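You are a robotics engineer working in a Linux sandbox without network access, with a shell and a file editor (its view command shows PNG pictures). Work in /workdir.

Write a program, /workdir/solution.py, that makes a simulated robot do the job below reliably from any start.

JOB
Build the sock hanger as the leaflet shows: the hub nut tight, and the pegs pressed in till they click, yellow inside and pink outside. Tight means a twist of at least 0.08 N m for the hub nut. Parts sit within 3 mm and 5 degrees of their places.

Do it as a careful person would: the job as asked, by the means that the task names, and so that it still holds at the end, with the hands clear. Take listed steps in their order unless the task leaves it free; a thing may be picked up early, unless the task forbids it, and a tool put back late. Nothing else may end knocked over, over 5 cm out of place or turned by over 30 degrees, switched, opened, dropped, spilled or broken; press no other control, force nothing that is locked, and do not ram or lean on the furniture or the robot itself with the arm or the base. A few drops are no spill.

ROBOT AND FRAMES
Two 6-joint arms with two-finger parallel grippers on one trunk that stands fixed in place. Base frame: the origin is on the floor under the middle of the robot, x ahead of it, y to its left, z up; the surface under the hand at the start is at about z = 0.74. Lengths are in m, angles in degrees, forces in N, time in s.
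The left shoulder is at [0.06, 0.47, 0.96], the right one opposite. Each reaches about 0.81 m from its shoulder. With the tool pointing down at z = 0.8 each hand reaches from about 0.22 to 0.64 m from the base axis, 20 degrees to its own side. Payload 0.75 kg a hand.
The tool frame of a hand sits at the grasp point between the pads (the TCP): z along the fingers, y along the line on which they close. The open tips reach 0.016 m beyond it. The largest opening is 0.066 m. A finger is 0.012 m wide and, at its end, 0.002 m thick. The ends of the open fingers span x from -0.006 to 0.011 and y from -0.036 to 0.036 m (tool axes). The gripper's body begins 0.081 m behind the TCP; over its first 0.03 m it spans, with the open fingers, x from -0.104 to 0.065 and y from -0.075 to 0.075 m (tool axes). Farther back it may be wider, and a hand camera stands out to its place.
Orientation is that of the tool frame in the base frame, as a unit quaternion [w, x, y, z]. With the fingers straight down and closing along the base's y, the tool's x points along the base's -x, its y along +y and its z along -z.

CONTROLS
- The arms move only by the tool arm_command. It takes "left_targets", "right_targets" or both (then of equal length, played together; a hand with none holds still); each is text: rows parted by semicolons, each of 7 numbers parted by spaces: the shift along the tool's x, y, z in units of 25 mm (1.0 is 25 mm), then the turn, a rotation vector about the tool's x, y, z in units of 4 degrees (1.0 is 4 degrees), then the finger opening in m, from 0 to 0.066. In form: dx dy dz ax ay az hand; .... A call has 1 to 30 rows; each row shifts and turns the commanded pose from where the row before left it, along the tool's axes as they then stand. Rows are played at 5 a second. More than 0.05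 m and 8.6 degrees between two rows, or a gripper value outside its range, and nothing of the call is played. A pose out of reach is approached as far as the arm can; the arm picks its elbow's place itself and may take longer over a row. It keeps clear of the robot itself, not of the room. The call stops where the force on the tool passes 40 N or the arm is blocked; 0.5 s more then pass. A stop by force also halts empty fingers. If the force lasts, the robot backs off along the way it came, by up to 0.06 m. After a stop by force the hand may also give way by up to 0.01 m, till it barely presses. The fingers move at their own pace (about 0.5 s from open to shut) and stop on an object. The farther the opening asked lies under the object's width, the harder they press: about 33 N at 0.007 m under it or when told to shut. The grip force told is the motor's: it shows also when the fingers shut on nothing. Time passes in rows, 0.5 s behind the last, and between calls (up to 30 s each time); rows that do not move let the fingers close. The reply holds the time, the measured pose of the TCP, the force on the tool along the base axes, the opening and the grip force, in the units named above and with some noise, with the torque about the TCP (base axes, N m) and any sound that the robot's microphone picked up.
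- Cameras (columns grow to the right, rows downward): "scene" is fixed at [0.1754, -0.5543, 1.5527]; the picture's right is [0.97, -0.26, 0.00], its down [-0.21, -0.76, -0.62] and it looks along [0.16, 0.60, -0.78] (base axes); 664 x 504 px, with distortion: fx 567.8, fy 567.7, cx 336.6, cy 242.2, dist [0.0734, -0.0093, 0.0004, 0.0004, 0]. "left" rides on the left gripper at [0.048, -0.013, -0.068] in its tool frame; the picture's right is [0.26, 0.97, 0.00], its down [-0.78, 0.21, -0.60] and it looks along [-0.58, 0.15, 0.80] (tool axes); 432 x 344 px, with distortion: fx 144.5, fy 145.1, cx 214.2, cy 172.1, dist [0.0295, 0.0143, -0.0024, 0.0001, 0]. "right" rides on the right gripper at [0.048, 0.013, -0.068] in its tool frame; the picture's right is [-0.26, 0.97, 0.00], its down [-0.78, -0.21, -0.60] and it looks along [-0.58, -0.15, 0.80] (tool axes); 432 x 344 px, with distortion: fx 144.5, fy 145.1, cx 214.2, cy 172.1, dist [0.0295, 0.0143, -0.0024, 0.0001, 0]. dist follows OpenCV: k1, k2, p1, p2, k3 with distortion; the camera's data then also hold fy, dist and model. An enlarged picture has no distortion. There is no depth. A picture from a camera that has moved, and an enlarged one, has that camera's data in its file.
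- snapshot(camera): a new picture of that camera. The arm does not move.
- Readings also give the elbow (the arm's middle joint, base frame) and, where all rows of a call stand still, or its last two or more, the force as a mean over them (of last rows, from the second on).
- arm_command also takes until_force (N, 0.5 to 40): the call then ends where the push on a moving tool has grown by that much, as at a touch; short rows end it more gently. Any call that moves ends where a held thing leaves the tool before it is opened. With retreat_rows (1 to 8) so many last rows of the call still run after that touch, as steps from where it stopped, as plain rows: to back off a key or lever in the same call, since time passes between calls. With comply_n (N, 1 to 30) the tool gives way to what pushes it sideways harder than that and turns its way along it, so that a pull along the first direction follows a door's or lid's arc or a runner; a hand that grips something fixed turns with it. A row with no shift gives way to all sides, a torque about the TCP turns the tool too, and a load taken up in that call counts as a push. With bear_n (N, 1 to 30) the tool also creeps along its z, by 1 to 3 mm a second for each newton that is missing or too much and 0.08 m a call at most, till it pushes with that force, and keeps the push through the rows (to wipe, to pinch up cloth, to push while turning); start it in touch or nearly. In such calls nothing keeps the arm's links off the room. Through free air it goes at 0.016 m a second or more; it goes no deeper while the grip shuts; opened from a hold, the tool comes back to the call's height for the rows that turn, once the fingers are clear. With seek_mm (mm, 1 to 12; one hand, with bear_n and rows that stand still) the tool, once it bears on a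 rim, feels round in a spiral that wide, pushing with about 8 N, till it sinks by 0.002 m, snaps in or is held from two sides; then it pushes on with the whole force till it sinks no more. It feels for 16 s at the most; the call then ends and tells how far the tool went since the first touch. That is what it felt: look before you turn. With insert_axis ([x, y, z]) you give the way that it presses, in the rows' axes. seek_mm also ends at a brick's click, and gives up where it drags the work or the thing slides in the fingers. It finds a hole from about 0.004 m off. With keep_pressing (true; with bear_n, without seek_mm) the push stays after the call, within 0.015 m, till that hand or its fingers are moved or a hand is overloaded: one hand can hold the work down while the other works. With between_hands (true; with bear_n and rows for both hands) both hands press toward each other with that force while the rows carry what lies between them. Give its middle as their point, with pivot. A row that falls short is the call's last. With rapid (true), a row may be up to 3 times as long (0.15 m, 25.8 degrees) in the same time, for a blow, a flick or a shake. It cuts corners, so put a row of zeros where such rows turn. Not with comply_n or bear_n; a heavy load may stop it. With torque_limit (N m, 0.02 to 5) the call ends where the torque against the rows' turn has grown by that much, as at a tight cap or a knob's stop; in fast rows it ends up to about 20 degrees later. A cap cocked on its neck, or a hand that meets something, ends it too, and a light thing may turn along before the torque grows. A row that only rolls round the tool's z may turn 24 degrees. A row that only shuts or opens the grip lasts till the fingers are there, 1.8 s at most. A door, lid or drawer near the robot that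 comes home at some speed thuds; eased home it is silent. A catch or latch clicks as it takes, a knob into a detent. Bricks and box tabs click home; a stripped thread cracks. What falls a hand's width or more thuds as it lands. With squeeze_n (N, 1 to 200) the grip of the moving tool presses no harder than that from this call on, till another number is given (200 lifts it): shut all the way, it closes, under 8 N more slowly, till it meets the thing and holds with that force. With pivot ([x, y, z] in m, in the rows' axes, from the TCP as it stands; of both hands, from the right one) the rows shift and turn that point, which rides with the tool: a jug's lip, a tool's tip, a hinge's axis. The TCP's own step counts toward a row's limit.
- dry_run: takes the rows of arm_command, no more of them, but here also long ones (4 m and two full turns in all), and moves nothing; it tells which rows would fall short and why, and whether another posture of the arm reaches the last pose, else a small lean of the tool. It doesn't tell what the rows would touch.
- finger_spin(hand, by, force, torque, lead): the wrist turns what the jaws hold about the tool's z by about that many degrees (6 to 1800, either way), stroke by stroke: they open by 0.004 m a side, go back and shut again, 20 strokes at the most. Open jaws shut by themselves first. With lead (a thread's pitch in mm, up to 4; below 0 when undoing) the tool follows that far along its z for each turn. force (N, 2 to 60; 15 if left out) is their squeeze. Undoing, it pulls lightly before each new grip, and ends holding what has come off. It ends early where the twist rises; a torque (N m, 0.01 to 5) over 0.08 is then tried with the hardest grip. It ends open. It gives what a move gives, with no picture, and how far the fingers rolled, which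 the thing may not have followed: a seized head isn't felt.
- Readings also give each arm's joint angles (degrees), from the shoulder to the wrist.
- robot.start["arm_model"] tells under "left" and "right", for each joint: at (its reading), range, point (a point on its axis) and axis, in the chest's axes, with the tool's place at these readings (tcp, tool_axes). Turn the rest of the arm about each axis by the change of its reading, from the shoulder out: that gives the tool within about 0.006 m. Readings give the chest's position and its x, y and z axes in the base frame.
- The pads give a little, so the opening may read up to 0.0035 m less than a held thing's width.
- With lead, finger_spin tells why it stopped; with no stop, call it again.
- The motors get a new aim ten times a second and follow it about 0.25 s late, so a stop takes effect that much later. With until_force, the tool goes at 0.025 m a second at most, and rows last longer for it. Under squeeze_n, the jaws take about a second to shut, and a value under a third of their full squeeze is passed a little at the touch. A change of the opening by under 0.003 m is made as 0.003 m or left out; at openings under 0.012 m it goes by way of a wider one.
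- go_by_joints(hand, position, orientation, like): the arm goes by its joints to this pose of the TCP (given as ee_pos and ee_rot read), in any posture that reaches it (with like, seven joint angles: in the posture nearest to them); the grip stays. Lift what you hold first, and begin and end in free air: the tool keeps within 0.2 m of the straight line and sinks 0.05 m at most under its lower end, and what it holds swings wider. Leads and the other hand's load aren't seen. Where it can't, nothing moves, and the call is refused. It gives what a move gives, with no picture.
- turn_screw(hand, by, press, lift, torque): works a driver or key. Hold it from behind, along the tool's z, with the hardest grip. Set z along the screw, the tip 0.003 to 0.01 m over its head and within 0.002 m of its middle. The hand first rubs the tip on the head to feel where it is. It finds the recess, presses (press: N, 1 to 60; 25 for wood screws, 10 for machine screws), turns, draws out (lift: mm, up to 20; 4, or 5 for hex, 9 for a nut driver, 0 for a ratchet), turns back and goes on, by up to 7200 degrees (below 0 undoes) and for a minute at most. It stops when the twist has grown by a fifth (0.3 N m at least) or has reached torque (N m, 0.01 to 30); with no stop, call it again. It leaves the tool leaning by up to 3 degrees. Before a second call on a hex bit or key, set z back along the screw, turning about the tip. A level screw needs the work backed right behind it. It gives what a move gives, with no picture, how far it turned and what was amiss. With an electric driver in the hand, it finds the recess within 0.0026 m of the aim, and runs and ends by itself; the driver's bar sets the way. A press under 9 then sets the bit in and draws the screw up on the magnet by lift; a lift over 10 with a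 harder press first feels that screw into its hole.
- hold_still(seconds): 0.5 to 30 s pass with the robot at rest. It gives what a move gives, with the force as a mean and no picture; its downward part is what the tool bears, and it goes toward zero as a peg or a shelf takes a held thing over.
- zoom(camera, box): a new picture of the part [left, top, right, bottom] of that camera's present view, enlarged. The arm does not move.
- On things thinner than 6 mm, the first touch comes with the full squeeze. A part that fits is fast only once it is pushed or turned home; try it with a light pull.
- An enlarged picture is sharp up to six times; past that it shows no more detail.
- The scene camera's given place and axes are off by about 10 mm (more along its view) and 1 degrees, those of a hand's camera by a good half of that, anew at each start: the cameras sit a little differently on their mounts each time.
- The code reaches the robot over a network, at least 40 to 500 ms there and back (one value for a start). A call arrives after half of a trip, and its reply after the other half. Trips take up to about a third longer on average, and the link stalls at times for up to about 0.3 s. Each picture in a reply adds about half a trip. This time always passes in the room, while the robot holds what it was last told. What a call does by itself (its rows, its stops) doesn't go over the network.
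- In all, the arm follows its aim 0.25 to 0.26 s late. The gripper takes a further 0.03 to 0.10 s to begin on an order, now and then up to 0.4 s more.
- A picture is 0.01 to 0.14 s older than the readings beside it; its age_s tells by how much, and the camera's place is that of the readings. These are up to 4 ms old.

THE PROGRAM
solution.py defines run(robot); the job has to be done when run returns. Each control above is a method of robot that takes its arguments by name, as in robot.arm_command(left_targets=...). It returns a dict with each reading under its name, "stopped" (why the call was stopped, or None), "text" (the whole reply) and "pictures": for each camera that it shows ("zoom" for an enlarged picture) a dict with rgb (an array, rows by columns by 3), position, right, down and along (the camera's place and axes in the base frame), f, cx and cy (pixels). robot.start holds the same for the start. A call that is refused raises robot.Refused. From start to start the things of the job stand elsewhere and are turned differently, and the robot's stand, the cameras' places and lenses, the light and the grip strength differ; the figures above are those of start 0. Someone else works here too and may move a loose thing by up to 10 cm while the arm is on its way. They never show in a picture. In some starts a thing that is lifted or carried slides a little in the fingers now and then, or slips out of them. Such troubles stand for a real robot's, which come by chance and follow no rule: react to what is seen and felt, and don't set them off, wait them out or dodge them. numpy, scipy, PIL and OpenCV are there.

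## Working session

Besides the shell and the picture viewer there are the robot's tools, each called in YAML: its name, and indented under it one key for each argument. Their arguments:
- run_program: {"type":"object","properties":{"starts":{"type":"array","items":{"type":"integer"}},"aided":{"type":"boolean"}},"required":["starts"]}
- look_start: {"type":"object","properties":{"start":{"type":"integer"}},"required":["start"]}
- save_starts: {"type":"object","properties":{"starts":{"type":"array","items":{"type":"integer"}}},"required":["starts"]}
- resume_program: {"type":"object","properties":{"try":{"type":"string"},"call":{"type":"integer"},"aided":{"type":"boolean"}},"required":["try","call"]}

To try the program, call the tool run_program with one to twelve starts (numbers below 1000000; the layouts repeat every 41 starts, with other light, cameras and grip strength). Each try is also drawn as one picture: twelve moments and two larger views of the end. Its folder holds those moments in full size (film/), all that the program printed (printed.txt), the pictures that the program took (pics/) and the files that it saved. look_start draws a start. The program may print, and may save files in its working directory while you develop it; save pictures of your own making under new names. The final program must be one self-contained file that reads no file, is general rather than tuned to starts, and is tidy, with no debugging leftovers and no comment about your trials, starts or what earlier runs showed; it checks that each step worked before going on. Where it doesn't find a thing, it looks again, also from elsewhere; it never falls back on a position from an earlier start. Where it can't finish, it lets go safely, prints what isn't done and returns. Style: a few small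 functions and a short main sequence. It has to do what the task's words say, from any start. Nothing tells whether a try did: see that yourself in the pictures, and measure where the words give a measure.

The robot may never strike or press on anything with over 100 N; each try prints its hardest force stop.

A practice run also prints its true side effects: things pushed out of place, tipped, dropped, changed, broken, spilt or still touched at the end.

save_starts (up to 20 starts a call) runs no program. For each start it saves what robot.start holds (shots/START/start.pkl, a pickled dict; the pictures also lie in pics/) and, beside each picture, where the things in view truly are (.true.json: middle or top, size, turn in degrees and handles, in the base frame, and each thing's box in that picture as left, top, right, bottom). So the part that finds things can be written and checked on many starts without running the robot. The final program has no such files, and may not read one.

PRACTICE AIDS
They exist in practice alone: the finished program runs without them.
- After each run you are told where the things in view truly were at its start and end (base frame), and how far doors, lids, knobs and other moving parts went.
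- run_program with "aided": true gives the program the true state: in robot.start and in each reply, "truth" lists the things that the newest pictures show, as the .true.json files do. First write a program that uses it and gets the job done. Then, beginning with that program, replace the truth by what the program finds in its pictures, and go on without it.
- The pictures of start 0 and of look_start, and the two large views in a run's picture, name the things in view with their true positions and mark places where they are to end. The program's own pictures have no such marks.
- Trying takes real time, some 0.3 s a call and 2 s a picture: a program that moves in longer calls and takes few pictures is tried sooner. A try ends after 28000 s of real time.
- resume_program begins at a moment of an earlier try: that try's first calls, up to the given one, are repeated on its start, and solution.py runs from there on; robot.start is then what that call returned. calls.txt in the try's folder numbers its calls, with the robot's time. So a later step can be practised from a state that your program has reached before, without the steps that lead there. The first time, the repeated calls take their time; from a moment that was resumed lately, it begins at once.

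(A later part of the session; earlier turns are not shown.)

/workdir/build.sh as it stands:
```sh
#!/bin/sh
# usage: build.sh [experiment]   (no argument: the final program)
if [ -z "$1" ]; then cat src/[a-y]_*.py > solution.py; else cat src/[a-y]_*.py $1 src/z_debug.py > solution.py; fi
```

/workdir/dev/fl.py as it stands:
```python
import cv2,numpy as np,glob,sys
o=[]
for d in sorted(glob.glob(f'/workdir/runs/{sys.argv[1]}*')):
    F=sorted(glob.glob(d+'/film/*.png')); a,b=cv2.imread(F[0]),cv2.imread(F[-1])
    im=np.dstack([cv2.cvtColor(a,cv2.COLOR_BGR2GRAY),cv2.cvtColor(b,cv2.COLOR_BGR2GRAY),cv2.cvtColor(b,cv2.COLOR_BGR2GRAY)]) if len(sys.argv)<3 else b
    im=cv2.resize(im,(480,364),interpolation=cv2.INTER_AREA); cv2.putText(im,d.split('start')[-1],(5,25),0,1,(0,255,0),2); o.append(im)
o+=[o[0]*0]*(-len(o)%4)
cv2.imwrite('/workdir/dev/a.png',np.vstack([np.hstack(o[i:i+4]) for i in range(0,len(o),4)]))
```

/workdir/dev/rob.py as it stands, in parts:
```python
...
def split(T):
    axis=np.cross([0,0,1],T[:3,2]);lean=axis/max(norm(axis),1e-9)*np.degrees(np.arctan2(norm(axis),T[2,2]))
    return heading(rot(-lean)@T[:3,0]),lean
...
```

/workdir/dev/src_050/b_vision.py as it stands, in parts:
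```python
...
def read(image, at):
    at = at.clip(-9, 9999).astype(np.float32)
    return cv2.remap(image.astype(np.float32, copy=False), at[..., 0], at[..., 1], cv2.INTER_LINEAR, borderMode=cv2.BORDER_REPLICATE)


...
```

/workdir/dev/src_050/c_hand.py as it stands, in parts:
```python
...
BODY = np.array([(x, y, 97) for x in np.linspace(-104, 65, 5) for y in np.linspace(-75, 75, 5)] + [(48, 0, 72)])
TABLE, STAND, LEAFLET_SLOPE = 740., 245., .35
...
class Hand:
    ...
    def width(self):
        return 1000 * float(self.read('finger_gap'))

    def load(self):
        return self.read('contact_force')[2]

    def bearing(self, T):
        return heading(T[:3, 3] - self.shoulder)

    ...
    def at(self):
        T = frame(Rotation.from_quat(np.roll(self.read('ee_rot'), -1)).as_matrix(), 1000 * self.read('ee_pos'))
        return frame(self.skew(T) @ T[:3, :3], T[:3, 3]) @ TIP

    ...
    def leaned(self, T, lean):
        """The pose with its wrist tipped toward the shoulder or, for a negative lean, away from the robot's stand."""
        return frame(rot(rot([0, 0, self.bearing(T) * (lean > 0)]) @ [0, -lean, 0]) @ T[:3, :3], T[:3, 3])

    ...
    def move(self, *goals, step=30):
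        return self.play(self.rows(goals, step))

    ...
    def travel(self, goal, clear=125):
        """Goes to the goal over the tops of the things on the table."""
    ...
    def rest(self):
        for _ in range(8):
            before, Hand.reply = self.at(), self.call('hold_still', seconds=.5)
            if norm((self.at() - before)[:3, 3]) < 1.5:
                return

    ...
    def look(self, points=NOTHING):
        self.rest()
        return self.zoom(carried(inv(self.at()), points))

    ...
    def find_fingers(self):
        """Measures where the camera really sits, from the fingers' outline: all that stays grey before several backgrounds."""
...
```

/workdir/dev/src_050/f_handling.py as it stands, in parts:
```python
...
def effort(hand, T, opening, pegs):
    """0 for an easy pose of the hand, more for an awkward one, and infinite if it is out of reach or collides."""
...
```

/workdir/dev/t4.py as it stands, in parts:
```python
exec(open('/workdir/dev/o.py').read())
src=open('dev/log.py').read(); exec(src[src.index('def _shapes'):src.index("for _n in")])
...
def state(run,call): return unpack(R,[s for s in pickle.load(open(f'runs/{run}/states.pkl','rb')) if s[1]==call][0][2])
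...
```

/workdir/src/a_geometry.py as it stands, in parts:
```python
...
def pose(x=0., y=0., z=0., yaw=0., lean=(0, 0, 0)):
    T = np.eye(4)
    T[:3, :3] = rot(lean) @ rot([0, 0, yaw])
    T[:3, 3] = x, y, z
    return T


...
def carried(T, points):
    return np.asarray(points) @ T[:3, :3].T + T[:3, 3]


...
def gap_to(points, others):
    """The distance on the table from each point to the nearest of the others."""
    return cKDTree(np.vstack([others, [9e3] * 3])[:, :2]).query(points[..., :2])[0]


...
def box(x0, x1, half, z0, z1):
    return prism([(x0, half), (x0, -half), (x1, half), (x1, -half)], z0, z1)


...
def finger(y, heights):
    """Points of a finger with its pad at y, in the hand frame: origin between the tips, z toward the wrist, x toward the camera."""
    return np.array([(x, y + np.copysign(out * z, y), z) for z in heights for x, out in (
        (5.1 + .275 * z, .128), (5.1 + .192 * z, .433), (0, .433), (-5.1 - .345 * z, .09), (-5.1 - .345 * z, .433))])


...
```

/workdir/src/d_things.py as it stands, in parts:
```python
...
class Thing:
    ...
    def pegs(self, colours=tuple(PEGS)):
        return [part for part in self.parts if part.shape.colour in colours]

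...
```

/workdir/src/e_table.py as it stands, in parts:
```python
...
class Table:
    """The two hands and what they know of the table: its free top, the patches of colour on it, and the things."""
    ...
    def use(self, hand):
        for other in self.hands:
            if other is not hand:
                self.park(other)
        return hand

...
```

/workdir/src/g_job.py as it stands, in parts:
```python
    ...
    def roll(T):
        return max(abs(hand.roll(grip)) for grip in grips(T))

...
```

```bash
cd /workdir; python dev/chk.py 052; for s in 84 92; do echo; grep -n 'nut' runs/052_start$s/log.txt | head -5; sed -n '/== start_nut/,$p' runs/052_start$s/log.txt | cut -c1-200 | head -40; done; python dev/fl.py 052
```

```text
052_start100 6 swing [ 0.  0. -1.  1.  0.  0.] nut [] pegs 9
    yellow off [0.6 0.2 0.7 0.7 0.4] yaw [ 1.  0. -1. -1. -1.] z 783.0 tilt 0.0
    pink off [1.2 2.  0.9 0.5] yaw [ 0. -3. -2.  1.] z 783.0 tilt 1.0
052_start103 6 swing [1. 0. 1. 0. 0. 0.] nut [] pegs 9
    yellow off [0.9 0.9 0.3 0.5 1.4] yaw [ 0.  0.  0. -1.  1.] z 783.0 tilt 1.0
    pink off [2.3 0.7 0.7 1. ] yaw [ 3.  1. -2.  1.] z 783.0 tilt 1.0
052_start106 6 swing [ 0. -1.  0. -1.  0.  0.] nut [] pegs 9
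    yellow off [1.3 0.7 0.4 0.8 0.7] yaw [-1. -1. -1.  0.  0.] z 783.0 tilt 1.0
    pink off [2.7 0.5 1.3 0.5] yaw [-1.  0.  1. -1.] z 783.0 tilt 1.0
052_start109 6 swing [-1.  0. -1.  0. -2. -2.] nut [] pegs 9
    yellow off [0.5 0.9 0.8 0.3 1.3] yaw [-1. -2.  0. -1. -2.] z 783.0 tilt 0.0
    pink off [1.  3.  1.7 1.8] yaw [ 0. -1. -1.  0.] z 783.0 tilt 0.0
052_start112 6 swing [0. 1. 1. 0. 0. 0.] nut [] pegs 9
    yellow off [0.7 1.2 0.8 2.2 0.5] yaw [1. 3. 0. 0. 0.] z 783.0 tilt 1.0
    pink off [1.  2.7 1.6 1.3] yaw [1. 1. 1. 2.] z 783.0 tilt 1.0
052_start82 6 swing [0. 1. 1. 0. 1. 0.] nut [] pegs 9
    yellow off [0.9 1.6 0.9 0.5 1.1] yaw [ 1.  1.  1. -1. -1.] z 783.0 tilt 1.0
    pink off [0.8 2.  1.1 1.8] yaw [ 1.  0. -1.  1.] z 783.0 tilt 1.0
052_start84 6 swing [-1.  1.  0.  1. -1. -1.] nut [] pegs 9
    yellow off [195.  186.2 231.8 230.  141.1] yaw [78. 78. 78. 78. 78.] z 783.0 tilt 0.0
    pink off [228.7 226.4  83.6 222. ] yaw [78. 78. 78. 78.] z 783.0 tilt 0.0
052_start87 6 swing [-1.  0.  0.  0.  0.  0.] nut [] pegs 9
    yellow off [0.1 0.7 0.4 0.5 0.4] yaw [1. 0. 0. 0. 0.] z 783.0 tilt 1.0
    pink off [0.7 0.7 1.  0.3] yaw [ 1. -1.  0.  1.] z 783.0 tilt 0.0
052_start88 6 swing [0. 1. 0. 0. 0. 1.] nut [] pegs 9
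    yellow off [0.5 0.5 1.1 0.6 1.2] yaw [ 0.  0. -1. -3.  0.] z 784.0 tilt 1.0
    pink off [3.4 0.5 0.8 0.4] yaw [ 1.  1.  0. -1.] z 783.0 tilt 1.0
052_start91 6 swing [-1. -1. -1. -1. -1. -1.] nut [] pegs 9
    yellow off [1.6 1.4 1.1 1.  0.8] yaw [-2.  0. -3. -2. -2.] z 783.0 tilt 0.0
    pink off [1.6 1.  1.8 2.4] yaw [-1.  0. -1.  0.] z 783.0 tilt 0.0
052_start92 6 swing [1. 1. 1. 1. 1. 0.] nut [] pegs 9
    yellow off [352.2 281.5 318.9 348.2 247.1] yaw [36. 36. 36. 36. 36.] z 783.0 tilt 0.0
    pink off [362.7 309.2 229.  332.8] yaw [36. 36. 36. 36.] z 783.0 tilt 0.0
052_start93 6 swing [-2.  0. -1. -1.  1.  0.] nut [] pegs 9
    yellow off [0.4 1.1 2.  0.2 1.3] yaw [ 0.  0. -1.  0. -1.] z 783.0 tilt 0.0
    pink off [0.5 1.2 0.8 2.8] yaw [ 0. -3.  0. -2.] z 783.0 tilt 0.0

5: inspect nut f12 t98 [585. -90.] True q0.78 right [582.8 -83.  741.5] -2 
85:== start_nut call 449 t563
90:the nut is out of reach; trying again
91:== start_nut call 449 t563
93: inspect nut f170 t579 [582.8 -83. ] True q0.80 right [582.9 -82.2 741.5] -4 
== start_nut call 449 t563
   plan None calls 0 cpu 0.0 [582.8 -83. ] (25, 999)
   plan None calls 0 cpu 0.1 [582.8 -83. ] (35, 60)
   plan None calls 0 cpu 0.1 [582.8 -83. ] (35, 60)
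   plan None calls 0 cpu 0.3 [582.8 -83. ]
the nut is out of reach; trying again
== start_nut call 449 t563
 inspect hub f167 t570 [390.1 119.3] True q0.81 left [389.9 119.3 739.7] 18 [ 1.3  1.4 -0.8  1.  -0.5 -0.1]
 inspect nut f170 t579 [582.8 -83. ] True q0.80 right [582.9 -82.2 741.5] -4 
   plan None calls 0 cpu 0.0 [582.9 -82.2] (25, 999)
   plan None calls 0 cpu 0.0 [582.9 -82.2] (35, 60)
   plan None calls 0 cpu 0.0 [582.9 -82.2] (35, 60)
   plan None calls 0 cpu 0.3 [582.9 -82.2]
the nut is out of reach; trying again
== start_nut call 460 t579
 inspect hub f173 t591 [389.9 119.3] True q0.82 left [390.2 119.4 740.2] 18 [ 1.4  1.5 -0.8  1.  -0.5 -0.1]
 inspect nut f176 t600 [582.9 -82.2] True q0.79 right [582.7 -82.8 741.2] -3 
   plan None calls 0 cpu 0.0 [582.7 -82.8] (25, 999)
   plan None calls 0 cpu 0.1 [582.7 -82.8] (35, 60)
   plan None calls 0 cpu 0.1 [582.7 -82.8] (35, 60)
   plan None calls 0 cpu 0.3 [582.7 -82.8]
the nut is out of reach; trying again
== start_nut call 472 t600
 inspect hub f179 t613 [390.2 119.4] True q0.81 left [390.3 119.7 740.2] 18 [ 1.3  1.4 -0.9  0.9 -0.6 -0.1]
 inspect nut f182 t622 [582.7 -82.8] True q0.77 right [582.4 -82.8 741.4] -4 
   plan None calls 0 cpu 0.0 [582.4 -82.8] (25, 999)
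   plan None calls 0 cpu 0.1 [582.4 -82.8] (35, 60)
   plan None calls 0 cpu 0.1 [582.4 -82.8] (35, 60)
   plan None calls 0 cpu 0.3 [582.4 -82.8]
the nut is out of reach; trying again
== start_nut call 484 t622
 inspect hub f185 t634 [390.3 119.7] True q0.81 left [390.3 119.5 740.4] 18 [ 1.4  1.4 -0.8  1.  -0.5 -0.1]
 inspect nut f188 t644 [582.4 -82.8] True q0.80 right [582.7 -82.7 741.4] -3 
   plan None calls 0 cpu 0.0 [582.7 -82.7] (25, 999)
   plan None calls 0 cpu 0.1 [582.7 -82.7] (35, 60)
   plan None calls 0 cpu 0.1 [582.7 -82.7] (35, 60)
   plan None calls 0 cpu 0.3 [582.7 -82.7]
the nut is out of reach; trying again
== start_nut call 496 t644
 inspect hub f191 t656 [390.3 119.5] True q0.82 left [389.9 119.3 740.4] 18 [ 1.4  1.4 -0.9  1.  -0.6 -0.2]

5: inspect nut f12 t116 [625. -35.] True q0.69 right [611.9 -26.2 737.5] 0 
92:== start_nut call 479 t695
97:the nut is out of reach; trying again
98:== start_nut call 479 t695
100: inspect nut f179 t714 [611.9 -26.2] True q0.70 right [612.2 -25.8 738. ] 1 
== start_nut call 479 t695
   plan None calls 0 cpu 0.0 [611.9 -26.2] (25, 999)
   plan None calls 0 cpu 0.1 [611.9 -26.2] (35, 60)
   plan None calls 0 cpu 0.1 [611.9 -26.2] (35, 60)
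   plan None calls 0 cpu 0.3 [611.9 -26.2]
the nut is out of reach; trying again
== start_nut call 479 t695
 inspect hub f177 t703 [441.9 178.7] True q0.79 left [441.7 178.4 739.3] 141 [ 1.2  1.   1.1  1.5  0.3 -0. ]
 inspect nut f179 t714 [611.9 -26.2] True q0.70 right [612.2 -25.8 738. ] 1 
   plan None calls 0 cpu 0.0 [612.2 -25.8] (25, 999)
   plan None calls 0 cpu 0.0 [612.2 -25.8] (35, 60)
   plan None calls 0 cpu 0.0 [612.2 -25.8] (35, 60)
   plan None calls 0 cpu 0.3 [612.2 -25.8]
the nut is out of reach; trying again
== start_nut call 490 t714
 inspect hub f182 t727 [441.7 178.4] True q0.79 left [442.  178.7 739.4] 141 [ 1.1  1.   1.   1.4  0.3 -0. ]
 inspect nut f184 t738 [612.2 -25.8] True q0.75 right [611.7 -25.5 737.9] 1 
   plan None calls 0 cpu 0.0 [611.7 -25.5] (25, 999)
   plan None calls 0 cpu 0.0 [611.7 -25.5] (35, 60)
   plan None calls 0 cpu 0.0 [611.7 -25.5] (35, 60)
   plan None calls 0 cpu 0.3 [611.7 -25.5]
the nut is out of reach; trying again
== start_nut call 502 t738
 inspect hub f187 t751 [442.  178.7] True q0.80 left [441.7 178.7 739.1] 141 [ 1.1  1.   1.   1.4  0.3 -0. ]
 inspect nut f189 t761 [611.7 -25.5] True q0.71 right [611.9 -25.6 738.3] 2 
   plan None calls 0 cpu 0.0 [611.9 -25.6] (25, 999)
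   plan None calls 0 cpu 0.0 [611.9 -25.6] (35, 60)
   plan None calls 0 cpu 0.0 [611.9 -25.6] (35, 60)
   plan None calls 0 cpu 0.3 [611.9 -25.6]
the nut is out of reach; trying again
== start_nut call 514 t761
 inspect hub f192 t775 [441.7 178.7] True q0.80 left [441.9 178.6 739.6] 141 [ 1.2  1.   1.1  1.5  0.4 -0. ]
 inspect nut f194 t785 [611.9 -25.6] True q0.71 right [612.1 -25.6 738.3] 2 
   plan None calls 0 cpu 0.0 [612.1 -25.6] (25, 999)
   plan None calls 0 cpu 0.1 [612.1 -25.6] (35, 60)
   plan None calls 0 cpu 0.1 [612.1 -25.6] (35, 60)
   plan None calls 0 cpu 0.3 [612.1 -25.6]
the nut is out of reach; trying again
== start_nut call 526 t785
 inspect hub f197 t799 [441.9 178.6] True q0.78 left [441.6 178.7 739.4] 141 [ 1.1  1.   1.   1.4  0.3 -0. ]
```

View /workdir/dev/a.png

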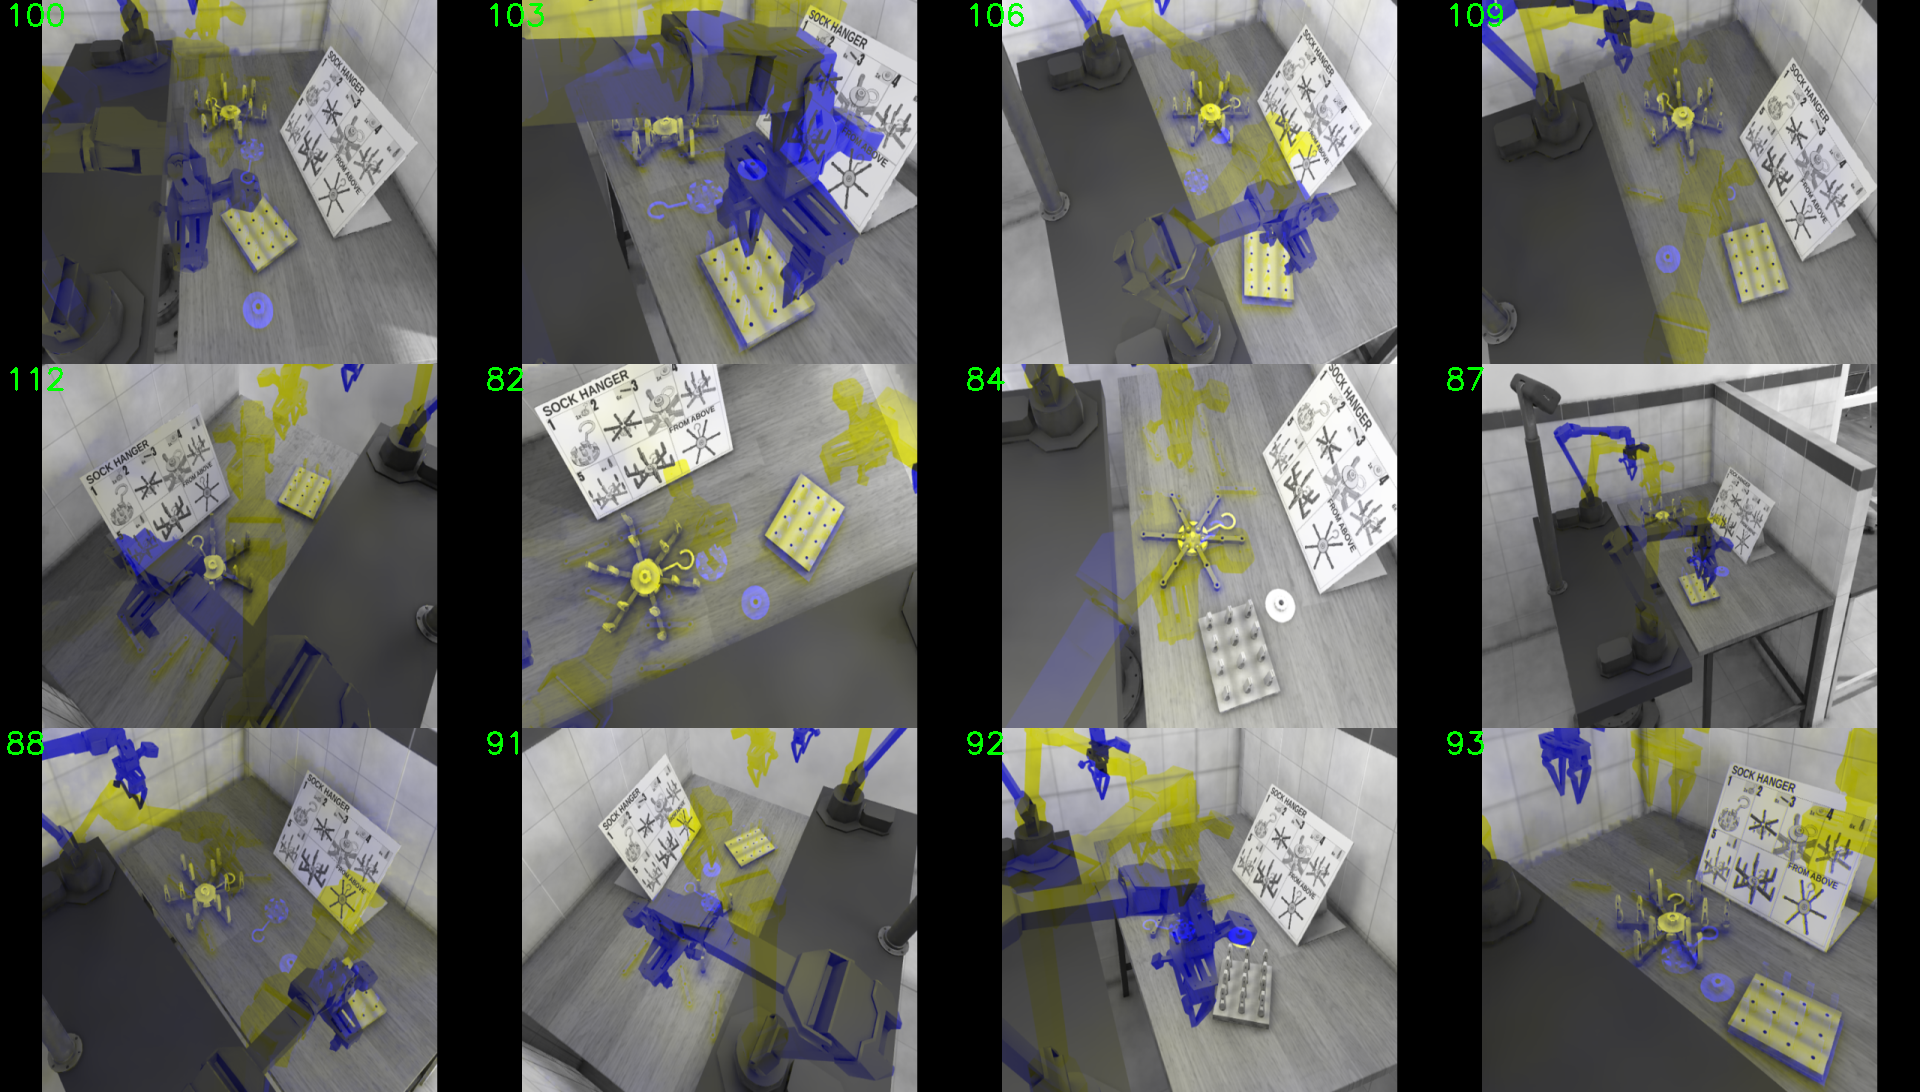

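```bash
cd /workdir; grep -h ' inspect nut' runs/0[345]*/log.txt /dev/null | grep -c True; for r in runs/0[345]*; do l=$(grep -m1 ' inspect nut.*True' $r/log.txt 2>/dev/null | sed 's/.*True//'); [ -n "$l" ] && echo "$(( ${r##*start} % 41 )) $r $l"; done | sort -n -s -k1,1 | awk '{if($1!=p)print; p=$1}' | cut -c1-90; grep -H 'drag' runs/0[45]*/log.txt | cut -c1-150
cat > dev/t6.py <<'EOF'
exec(open('/workdir/dev/t4.py').read().split("if __name__")[0])
def why(hand,T,opening,pegs):
    stretch, body = hand.stretch(T), carried(T, BODY)
    jaws = carried(T, np.vstack([finger(side * opening / 2, (0, 25, 50, 75)) for side in (1., -1.)]))
    body_gap, jaws_gap = (gap_to(points[points[:, 2] < TABLE + 84], pegs).min(initial=99) for points in (body, jaws))
    leaflet_gap = hand.leaflet.query(body[:, :2] - np.outer(body[:, 2] - TABLE, (LEAFLET_SLOPE, 0)))[0].min()
    return 'stretch %.0f low %.0f body %.0f jaws %.0f leaflet %.0f roll %.0f eff %.0f'%(stretch,body[:,2].min(),body_gap,jaws_gap,leaflet_gap,hand.roll(T),effort(hand,T,opening,pegs))
for run,call in (('052_start84',449),('052_start92',479)):
    t=state(run,call)
    for hand in t.hands:
      for top,op in ((9,49),(19,0)):
        for lean in (16,20,24,28,32,36,40,46,52):
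          for fl in (0,180):
            T=pose(*t.nut.pose[:2,3],t.nut.pose[2,3]+top,hand.bearing(t.nut.pose)+180+fl)
            T=hand.leaned(T@pose(z=6),lean)@pose(z=-6)
            if hand.stretch(T)<606: print(run,hand.side,top,lean,fl,why(hand,T,op,t.pegs()))
EOF
python dev/t6.py
```

```text
223
1 runs/034_start1  q0.78 right [ 558.7 -327.1  741.6] -1 
2 runs/044_start2  q0.70 right [581.2 -83.7 741. ] 0 
3 runs/046_start3  q0.81 right [273.6 -48.2 743.1] -3 
4 runs/046_start4  q0.63 right [ 616.9 -209.5  738.8] 0 
5 runs/044_start5  q0.67 right [581.2 -89.4 742.3] -4 
6 runs/035_start6  q0.74 right [ 465.  -175.3  739.6] -1 
7 runs/046_start7  q0.66 left [544.1 133.1 736.4] 2 
8 runs/046_start8  q0.85 right [280.6 -60.2 740.4] 2 
9 runs/044_start9  q0.71 right [477.4 -25.2 738.8] -2 
10 runs/035_start10  q0.56 right [610.9 -25.1 738.7] 1 
11 runs/044_start11  q0.77 left [327.8   9.5 739.4] 0 
12 runs/046_start12  q0.77 right [ 636.2 -263.8  741.9] -1 
13 runs/034_start13  q0.70 right [504.  -12.7 748.2] -1 
14 runs/046_start14  q0.81 right [ 515.9 -426.   741.6] 2 
15 runs/046_start15  q0.69 left [492.2   8.5 741.3] 0 
16 runs/030_start16  q0.72 left [310.6  12.4 740. ] -2 
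17 runs/044_start17  q0.76 right [ 557.3 -174.2  735.3] -4 
18 runs/041_start18  q0.80 right [ 416.5 -440.8  741.3] 1 
19 runs/035_start19  q0.81 right [ 568.6 -259.2  741.3] -2 
20 runs/046_start20  q0.75 right [ 667.8 -159.   741.1] -1 
21 runs/044_start21  q0.61 right [557.9 -19.4 744.6] -1 
22 runs/046_start22  q0.76 left [625.6 135.2 741.8] 3 
23 runs/048_start23  q0.68 right [ 584.4 -152.   741.4] -2 
24 runs/035_start24  q0.68 left [400.2 118.1 742.4] 3 
25 runs/044_start25  q0.74 left [379.8 202.1 742.3] -1 
26 runs/034_start26  q0.75 right [578.2 -66.7 740.3] -2 
27 runs/035_start27  q0.75 left [260.9   5.5 737.5] -1 
28 runs/048_start28  q0.79 right [521.3 -87.3 737. ] 2 
29 runs/041_start29  q0.72 right [ 609.9 -466.3  736.1] 0 
30 runs/034_start30  q0.81 right [ 517.3 -138.3  742.4] 0 
31 runs/048_start31  q0.76 right [ 666.9 -232.3  741.1] 3 
32 runs/044_start32  q0.63 left [376.3  52.2 744.8] -2 
33 runs/035_start33  q0.60 left [455.8  89.9 744.4] 1 
34 runs/034_start34  q0.73 left [394.7 -13.7 740.8] 0 
35 runs/048_start35  q0.76 right [ 435.8 -104.6  739.2] -1 
36 runs/048_start36  q0.79 right [ 586.9 -133.   741.3] 0 
37 runs/044_start37  q0.69 right [ 468.5 -298.6  742.3] 2 
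38 runs/035_start38  q0.72 right [ 324.1 -119.7  742.1] -2 
39 runs/048_start39  q0.77 right [ 544.4 -139.7  743.1] -3 
runs/041_start0/log.txt:  drag f71 t498 arm [260.3 208.3 743.6]
runs/041_start26/log.txt:  drag f160 t878 nut [568.2 -91.6 730.8]
runs/041_start26/log.txt:  drag f168 t933 nut [568.6 -94.8 731.7]
runs/041_start30/log.txt:  drag f37 t325 arm [276.3 357.4 740.8]
runs/041_start33/log.txt:  drag f66 t448 arm [322.9 433.1 742. ]
runs/044_start11/log.txt:  drag f162 t645 arm [284.9 296.4 740.2]
runs/044_start2/log.txt:  drag f166 t656 nut [ 581.7 -149.9  739.9]
runs/044_start9/log.txt:  drag f144 t478 arm [278.8 393.5 741.7]
runs/046_start20/log.txt:  drag f143 t484 arm [301.5 377.5 739.5]
runs/048_start39/log.txt:  drag f180 t596 arm [313.4 378.  739.2]
runs/048_start57/log.txt:  drag f159 t570 arm [287.8 319.  738.2]
runs/050_start2/log.txt:  drag f19 t212 nut [ 587.4 -149.7  740.5]
runs/052_start112/log.txt:  drag f180 t680 arm [276.1 362.5 742.5]
runs/052_start82/log.txt:  drag f156 t608 arm [260.3 218.6 743.1]
runs/052_start87/log.txt:  drag f192 t645 nut [ 549.3 -150.7  741.7]
runs/052_start91/log.txt:  drag f155 t500 arm [272.4 442.3 740.5]
runs/052_start92/log.txt:  drag f216 t900 nut [548.9 -69.3 736.2]
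runs/052_start93/log.txt:  drag f182 t606 arm [284.1 291.3 741.4]
052_start84 right 9 16 0 stretch 599 low 807 body 39 jaws 34 leaflet 75 roll 0 eff inf
052_start84 right 9 16 180 stretch 593 low 815 body 5 jaws 30 leaflet 109 roll -180 eff inf
052_start84 right 9 20 0 stretch 586 low 802 body 11 jaws 30 leaflet 84 roll 0 eff inf
052_start84 right 9 20 180 stretch 580 low 806 body 3 jaws 26 leaflet 117 roll -180 eff inf
052_start84 right 9 24 0 stretch 574 low 797 body 7 jaws 26 leaflet 94 roll 0 eff inf
052_start84 right 9 24 180 stretch 568 low 797 body 4 jaws 23 leaflet 125 roll -180 eff inf
052_start84 right 9 28 0 stretch 562 low 792 body 4 jaws 23 leaflet 104 roll 0 eff inf
052_start84 right 9 28 180 stretch 557 low 788 body 6 jaws 20 leaflet 133 roll -180 eff inf
052_start84 right 9 32 0 stretch 552 low 787 body 4 jaws 20 leaflet 114 roll 0 eff inf
052_start84 right 9 32 180 stretch 547 low 779 body 4 jaws 17 leaflet 141 roll -180 eff inf
052_start84 right 9 36 0 stretch 543 low 782 body 5 jaws 17 leaflet 124 roll 0 eff inf
052_start84 right 9 36 180 stretch 539 low 769 body 4 jaws 15 leaflet 149 roll -180 eff inf
052_start84 right 9 40 0 stretch 535 low 776 body 4 jaws 15 leaflet 134 roll 0 eff inf
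052_start84 right 9 40 180 stretch 532 low 759 body 5 jaws 13 leaflet 157 roll -180 eff inf
052_start84 right 9 46 0 stretch 526 low 768 body 6 jaws 12 leaflet 149 roll 0 eff inf
052_start84 right 9 46 180 stretch 524 low 745 body 5 jaws 12 leaflet 168 roll -180 eff inf
052_start84 right 9 52 0 stretch 522 low 759 body 8 jaws 10 leaflet 163 roll 0 eff inf
052_start84 right 9 52 180 stretch 521 low 731 body 8 jaws 11 leaflet 175 roll -180 eff inf
052_start84 right 19 16 0 stretch 598 low 817 body 39 jaws 54 leaflet 78 roll 0 eff inf
052_start84 right 19 16 180 stretch 591 low 825 body 99 jaws 47 leaflet 112 roll -180 eff 108
052_start84 right 19 20 0 stretch 585 low 812 body 35 jaws 43 leaflet 87 roll 0 eff 42
052_start84 right 19 20 180 stretch 578 low 816 body 3 jaws 26 leaflet 120 roll -180 eff inf
052_start84 right 19 24 0 stretch 572 low 807 body 7 jaws 32 leaflet 97 roll 0 eff inf
052_start84 right 19 24 180 stretch 566 low 807 body 4 jaws 22 leaflet 128 roll -180 eff inf
052_start84 right 19 28 0 stretch 560 low 802 body 4 jaws 29 leaflet 107 roll 0 eff inf
052_start84 right 19 28 180 stretch 555 low 798 body 6 jaws 19 leaflet 136 roll -180 eff inf
052_start84 right 19 32 0 stretch 549 low 797 body 4 jaws 25 leaflet 117 roll 0 eff inf
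052_start84 right 19 32 180 stretch 544 low 789 body 4 jaws 17 leaflet 144 roll -180 eff inf
052_start84 right 19 36 0 stretch 540 low 792 body 5 jaws 22 leaflet 127 roll 0 eff inf
052_start84 right 19 36 180 stretch 535 low 779 body 4 jaws 14 leaflet 152 roll -180 eff inf
052_start84 right 19 40 0 stretch 531 low 786 body 4 jaws 20 leaflet 137 roll 0 eff inf
052_start84 right 19 40 180 stretch 528 low 769 body 5 jaws 13 leaflet 160 roll -180 eff inf
052_start84 right 19 46 0 stretch 522 low 778 body 6 jaws 16 leaflet 152 roll 0 eff inf
052_start84 right 19 46 180 stretch 520 low 755 body 5 jaws 11 leaflet 171 roll -180 eff inf
052_start84 right 19 52 0 stretch 517 low 769 body 8 jaws 14 leaflet 166 roll 0 eff inf
052_start84 right 19 52 180 stretch 516 low 741 body 8 jaws 10 leaflet 178 roll -180 eff inf
052_start92 left 9 52 0 stretch 605 low 755 body 95 jaws 95 leaflet 157 roll 0 eff inf
052_start92 left 9 52 180 stretch 604 low 727 body 99 jaws 99 leaflet 163 roll 180 eff inf
052_start92 left 19 52 0 stretch 602 low 765 body 99 jaws 99 leaflet 160 roll 0 eff inf
052_start92 left 19 52 180 stretch 600 low 737 body 99 jaws 99 leaflet 167 roll 180 eff inf
052_start92 right 9 32 180 stretch 606 low 775 body 8 jaws 61 leaflet 134 roll -180 eff inf
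052_start92 right 9 36 0 stretch 601 low 778 body 14 jaws 67 leaflet 124 roll -0 eff inf
052_start92 right 9 36 180 stretch 597 low 765 body 7 jaws 58 leaflet 140 roll -180 eff inf
052_start92 right 9 40 0 stretch 592 low 772 body 12 jaws 64 leaflet 132 roll -0 eff inf
052_start92 right 9 40 180 stretch 588 low 755 body 7 jaws 56 leaflet 146 roll -180 eff inf
052_start92 right 9 46 0 stretch 582 low 764 body 10 jaws 60 leaflet 143 roll 0 eff inf
052_start92 right 9 46 180 stretch 579 low 741 body 7 jaws 53 leaflet 155 roll -180 eff inf
052_start92 right 9 52 0 stretch 575 low 755 body 9 jaws 57 leaflet 155 roll -0 eff inf
052_start92 right 9 52 180 stretch 573 low 727 body 8 jaws 51 leaflet 163 roll -180 eff inf
052_start92 right 19 32 180 stretch 604 low 785 body 8 jaws 73 leaflet 138 roll -180 eff inf
052_start92 right 19 36 0 stretch 598 low 788 body 14 jaws 78 leaflet 127 roll -0 eff inf
052_start92 right 19 36 180 stretch 594 low 775 body 7 jaws 70 leaflet 144 roll -180 eff inf
052_start92 right 19 40 0 stretch 589 low 782 body 12 jaws 75 leaflet 135 roll -0 eff inf
052_start92 right 19 40 180 stretch 585 low 765 body 7 jaws 68 leaflet 150 roll -180 eff inf
052_start92 right 19 46 0 stretch 578 low 774 body 10 jaws 72 leaflet 147 roll 0 eff inf
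052_start92 right 19 46 180 stretch 575 low 751 body 7 jaws 66 leaflet 158 roll -180 eff inf
052_start92 right 19 52 0 stretch 570 low 765 body 9 jaws 70 leaflet 158 roll -0 eff inf
052_start92 right 19 52 180 stretch 569 low 737 body 8 jaws 64 leaflet 166 roll -180 eff inf
```

```bash
cd /workdir; tail -22 runs/052_start92/log.txt | cut -c1-170; cat > dev/e23.py <<'EOF'

def run(robot):
    table = Table(robot); L, R = table.hands
    for h in table.hands: table.use(h).find_fingers()
    out = []
    def shot(tag):
        R.rest(); L.rest()
        p = R.look(carried(L.at(), box(-130, 110, 110, -10, 230)))
        out.append((tag, p.rgb, p.eye, p.f, p.centre, L.at(), L.width()))
    L.gap = 49
    L.travel(pose(400, 260, 1000, 180)); R.travel(pose(400, -260, 1000, 180))
    R.move(pose(400, -190, 980, 90, (75, 0, 0)))
    for yaw in (180, 135, 90, 45, 225, 270):
        L.move(pose(400, 130, 900, yaw)); shot('side %d' % yaw)
    L.move(pose(400, 200, 1000, 180))
    for lean in (-90, -60):
        for yaw in (180, 90):
            L.move(pose(400, 70, 1000, yaw, (lean, 0, 0))); shot('front %d %d' % (lean, yaw))
    pickle.dump(out, open('hand.pkl', 'wb'))
EOF
cat dev/log.py dev/e23.py > dev/tmp.py; ./build.sh dev/tmp.py
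```

```text
   plan None calls 0 cpu 0.0 [612.  -25.4] (25, 999)
   plan None calls 0 cpu 0.1 [612.  -25.4] (35, 60)
   plan None calls 0 cpu 0.1 [612.  -25.4] (35, 60)
   plan None calls 0 cpu 0.3 [612.  -25.4]
the nut is out of reach; trying again
== start_nut call 550 t834
 inspect hub f208 t847 [442.  178.5] True q0.79 left [441.8 178.7 739.4] 141 [1.2 1.  1.  1.4 0.3 0. ]
 inspect nut f211 t858 [612.  -25.4] True q0.76 right [612.1 -25.2 738. ] -1 
   plan None calls 0 cpu 0.0 [612.1 -25.2] (25, 999)
   plan None calls 0 cpu 0.0 [612.1 -25.2] (35, 60)
   plan None calls 0 cpu 0.0 [612.1 -25.2] (35, 60)
 inspect nut f214 t871 [612.1 -25.2] True q0.67 left [610.1 -37.2 738.6] 0 
   follow left nut f215 True q0.61 [-0.1 -2.  -0.9 -1.4]
  hover f216 t884 left nut q0.61 lean 46 stretch 597 off [-3.2 -0.2  1.5]
  drag f216 t900 nut [548.9 -69.3 736.2]
 inspect nut f221 t911 [548.9 -69.3] True q0.68 left [608.8 -53.4 738.1] -5 
   plan None calls 0 cpu 0.0 [608.8 -53.4] (25, 999)
   plan None calls 0 cpu 0.1 [608.8 -53.4] (35, 60)
   plan None calls 0 cpu 0.1 [608.8 -53.4] (35, 60)
   plan None calls 0 cpu 0.3 [608.8 -53.4]
Not finished: the nut is out of reach. Left: 0 arms to seat, 1 nut to tighten, 6 yellow and 6 pink pegs to press in.
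cpu 78 frames 221 pictures 155
```

run_program:
  starts: [2]
  aided: true

```text
start 2: the program ran to its end; ended at 112 s after 74 calls; force stops 0; side effects: none; picture: runs/053_start2/film.png
truly, at the start (base frame, m): hanger hub middle [0.406, 0.101, 0.755], turned -62.0 degrees; hanger arm middle [0.307, 0.436, 0.748], turned -72.0 degrees; hanger arm middle [0.317, 0.255, 0.748], turned 163.0 degrees; hanger arm middle [0.408, 0.38, 0.748], turned -76.0 degrees; hanger arm middle [0.543, 0.231, 0.748], turned -12.0 degrees; hanger arm middle [0.486, 0.501, 0.748], turned 91.0 degrees; hanger arm middle [0.513, 0.351, 0.748], turned -85.0 degrees; yellow hanger peg middle [0.495, -0.141, 0.783], turned 5.0 degrees; pink hanger peg middle [0.503, -0.233, 0.783], turned 5.0 degrees; yellow hanger peg middle [0.396, -0.149, 0.783], turned 5.0 degrees; pink hanger peg middle [0.403, -0.241, 0.783], turned 5.0 degrees; yellow hanger peg middle [0.399, -0.195, 0.783], turned 5.0 degrees; pink hanger peg middle [0.442, -0.099, 0.783], turned 5.0 degrees; yellow hanger peg middle [0.449, -0.191, 0.783], turned 5.0 degrees; pink hanger peg middle [0.453, -0.237, 0.783], turned 5.0 degrees; yellow hanger peg middle [0.392, -0.103, 0.783], turned 5.0 degrees
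truly, at the end (base frame, m): hanger hub middle [0.406, 0.101, 0.755], turned -62.0 degrees; hanger arm middle [0.307, 0.436, 0.748], turned -72.0 degrees; hanger arm middle [0.317, 0.255, 0.748], turned 163.0 degrees; hanger arm middle [0.408, 0.38, 0.748], turned -76.0 degrees; hanger arm middle [0.543, 0.231, 0.748], turned -12.0 degrees; hanger arm middle [0.486, 0.501, 0.748], turned 91.0 degrees; hanger arm middle [0.513, 0.351, 0.748], turned -85.0 degrees; yellow hanger peg middle [0.495, -0.141, 0.783], turned 5.0 degrees; pink hanger peg middle [0.503, -0.233, 0.783], turned 5.0 degrees; yellow hanger peg middle [0.396, -0.149, 0.783], turned 5.0 degrees; pink hanger peg middle [0.403, -0.241, 0.783], turned 5.0 degrees; yellow hanger peg middle [0.399, -0.195, 0.783], turned 5.0 degrees; pink hanger peg middle [0.442, -0.099, 0.783], turned 5.0 degrees; yellow hanger peg middle [0.449, -0.191, 0.783], turned 5.0 degrees; pink hanger peg middle [0.453, -0.237, 0.783], turned 5.0 degrees; yellow hanger peg middle [0.392, -0.103, 0.783], turned 5.0 degrees
fingers left [ 2.   4.6 -6.5  0.1 -0.7  0.2] f2
fingers right [ 0.5 -2.9 12.4 -0.2 -0.1 -0.4] f4
cpu 1 frames 4 pictures 16
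```

```bash
cd /workdir; cat > dev/t7.py <<'EOF'
exec(open('/workdir/dev/o.py').read())
out=pickle.load(open('runs/053_start2/hand.pkl','rb')); ims=[]
for tag,rgb,eye,f,c,at,gap in out:
    im=(255*(rgb/255.)**.55).astype(np.uint8); im=cv2.resize(im,None,fx=1.45,fy=1.45,interpolation=cv2.INTER_CUBIC)
    def px(P): X=carried(inv(eye)@at,P); return ((c+f*X[:,:2]/X[:,2:])*1.45).astype(int)
    for z in (97,127):
        cv2.polylines(im,[px(np.array([(-104,-75,z),(65,-75,z),(65,75,z),(-104,75,z)]))],True,(255,0,0) if z==97 else (255,160,0),1)
    for p in px(np.array([(0,gap/2,0),(0,-gap/2,0)])): cv2.circle(im,tuple(p),3,(0,255,0),-1)
    cv2.circle(im,tuple(px(np.array([(44.4,13,84)]))[0]),3,(0,0,255),-1)
    cv2.putText(im,tag,(4,16),0,.6,(0,0,255),2); ims.append(im)
ims+=[ims[0]*0]*2
cv2.imwrite('dev/a.png',np.vstack([np.hstack(ims[i:i+3]) for i in range(0,12,3)])[:,:,::-1])
EOF
python dev/t7.py
```

```text
(no output)
```

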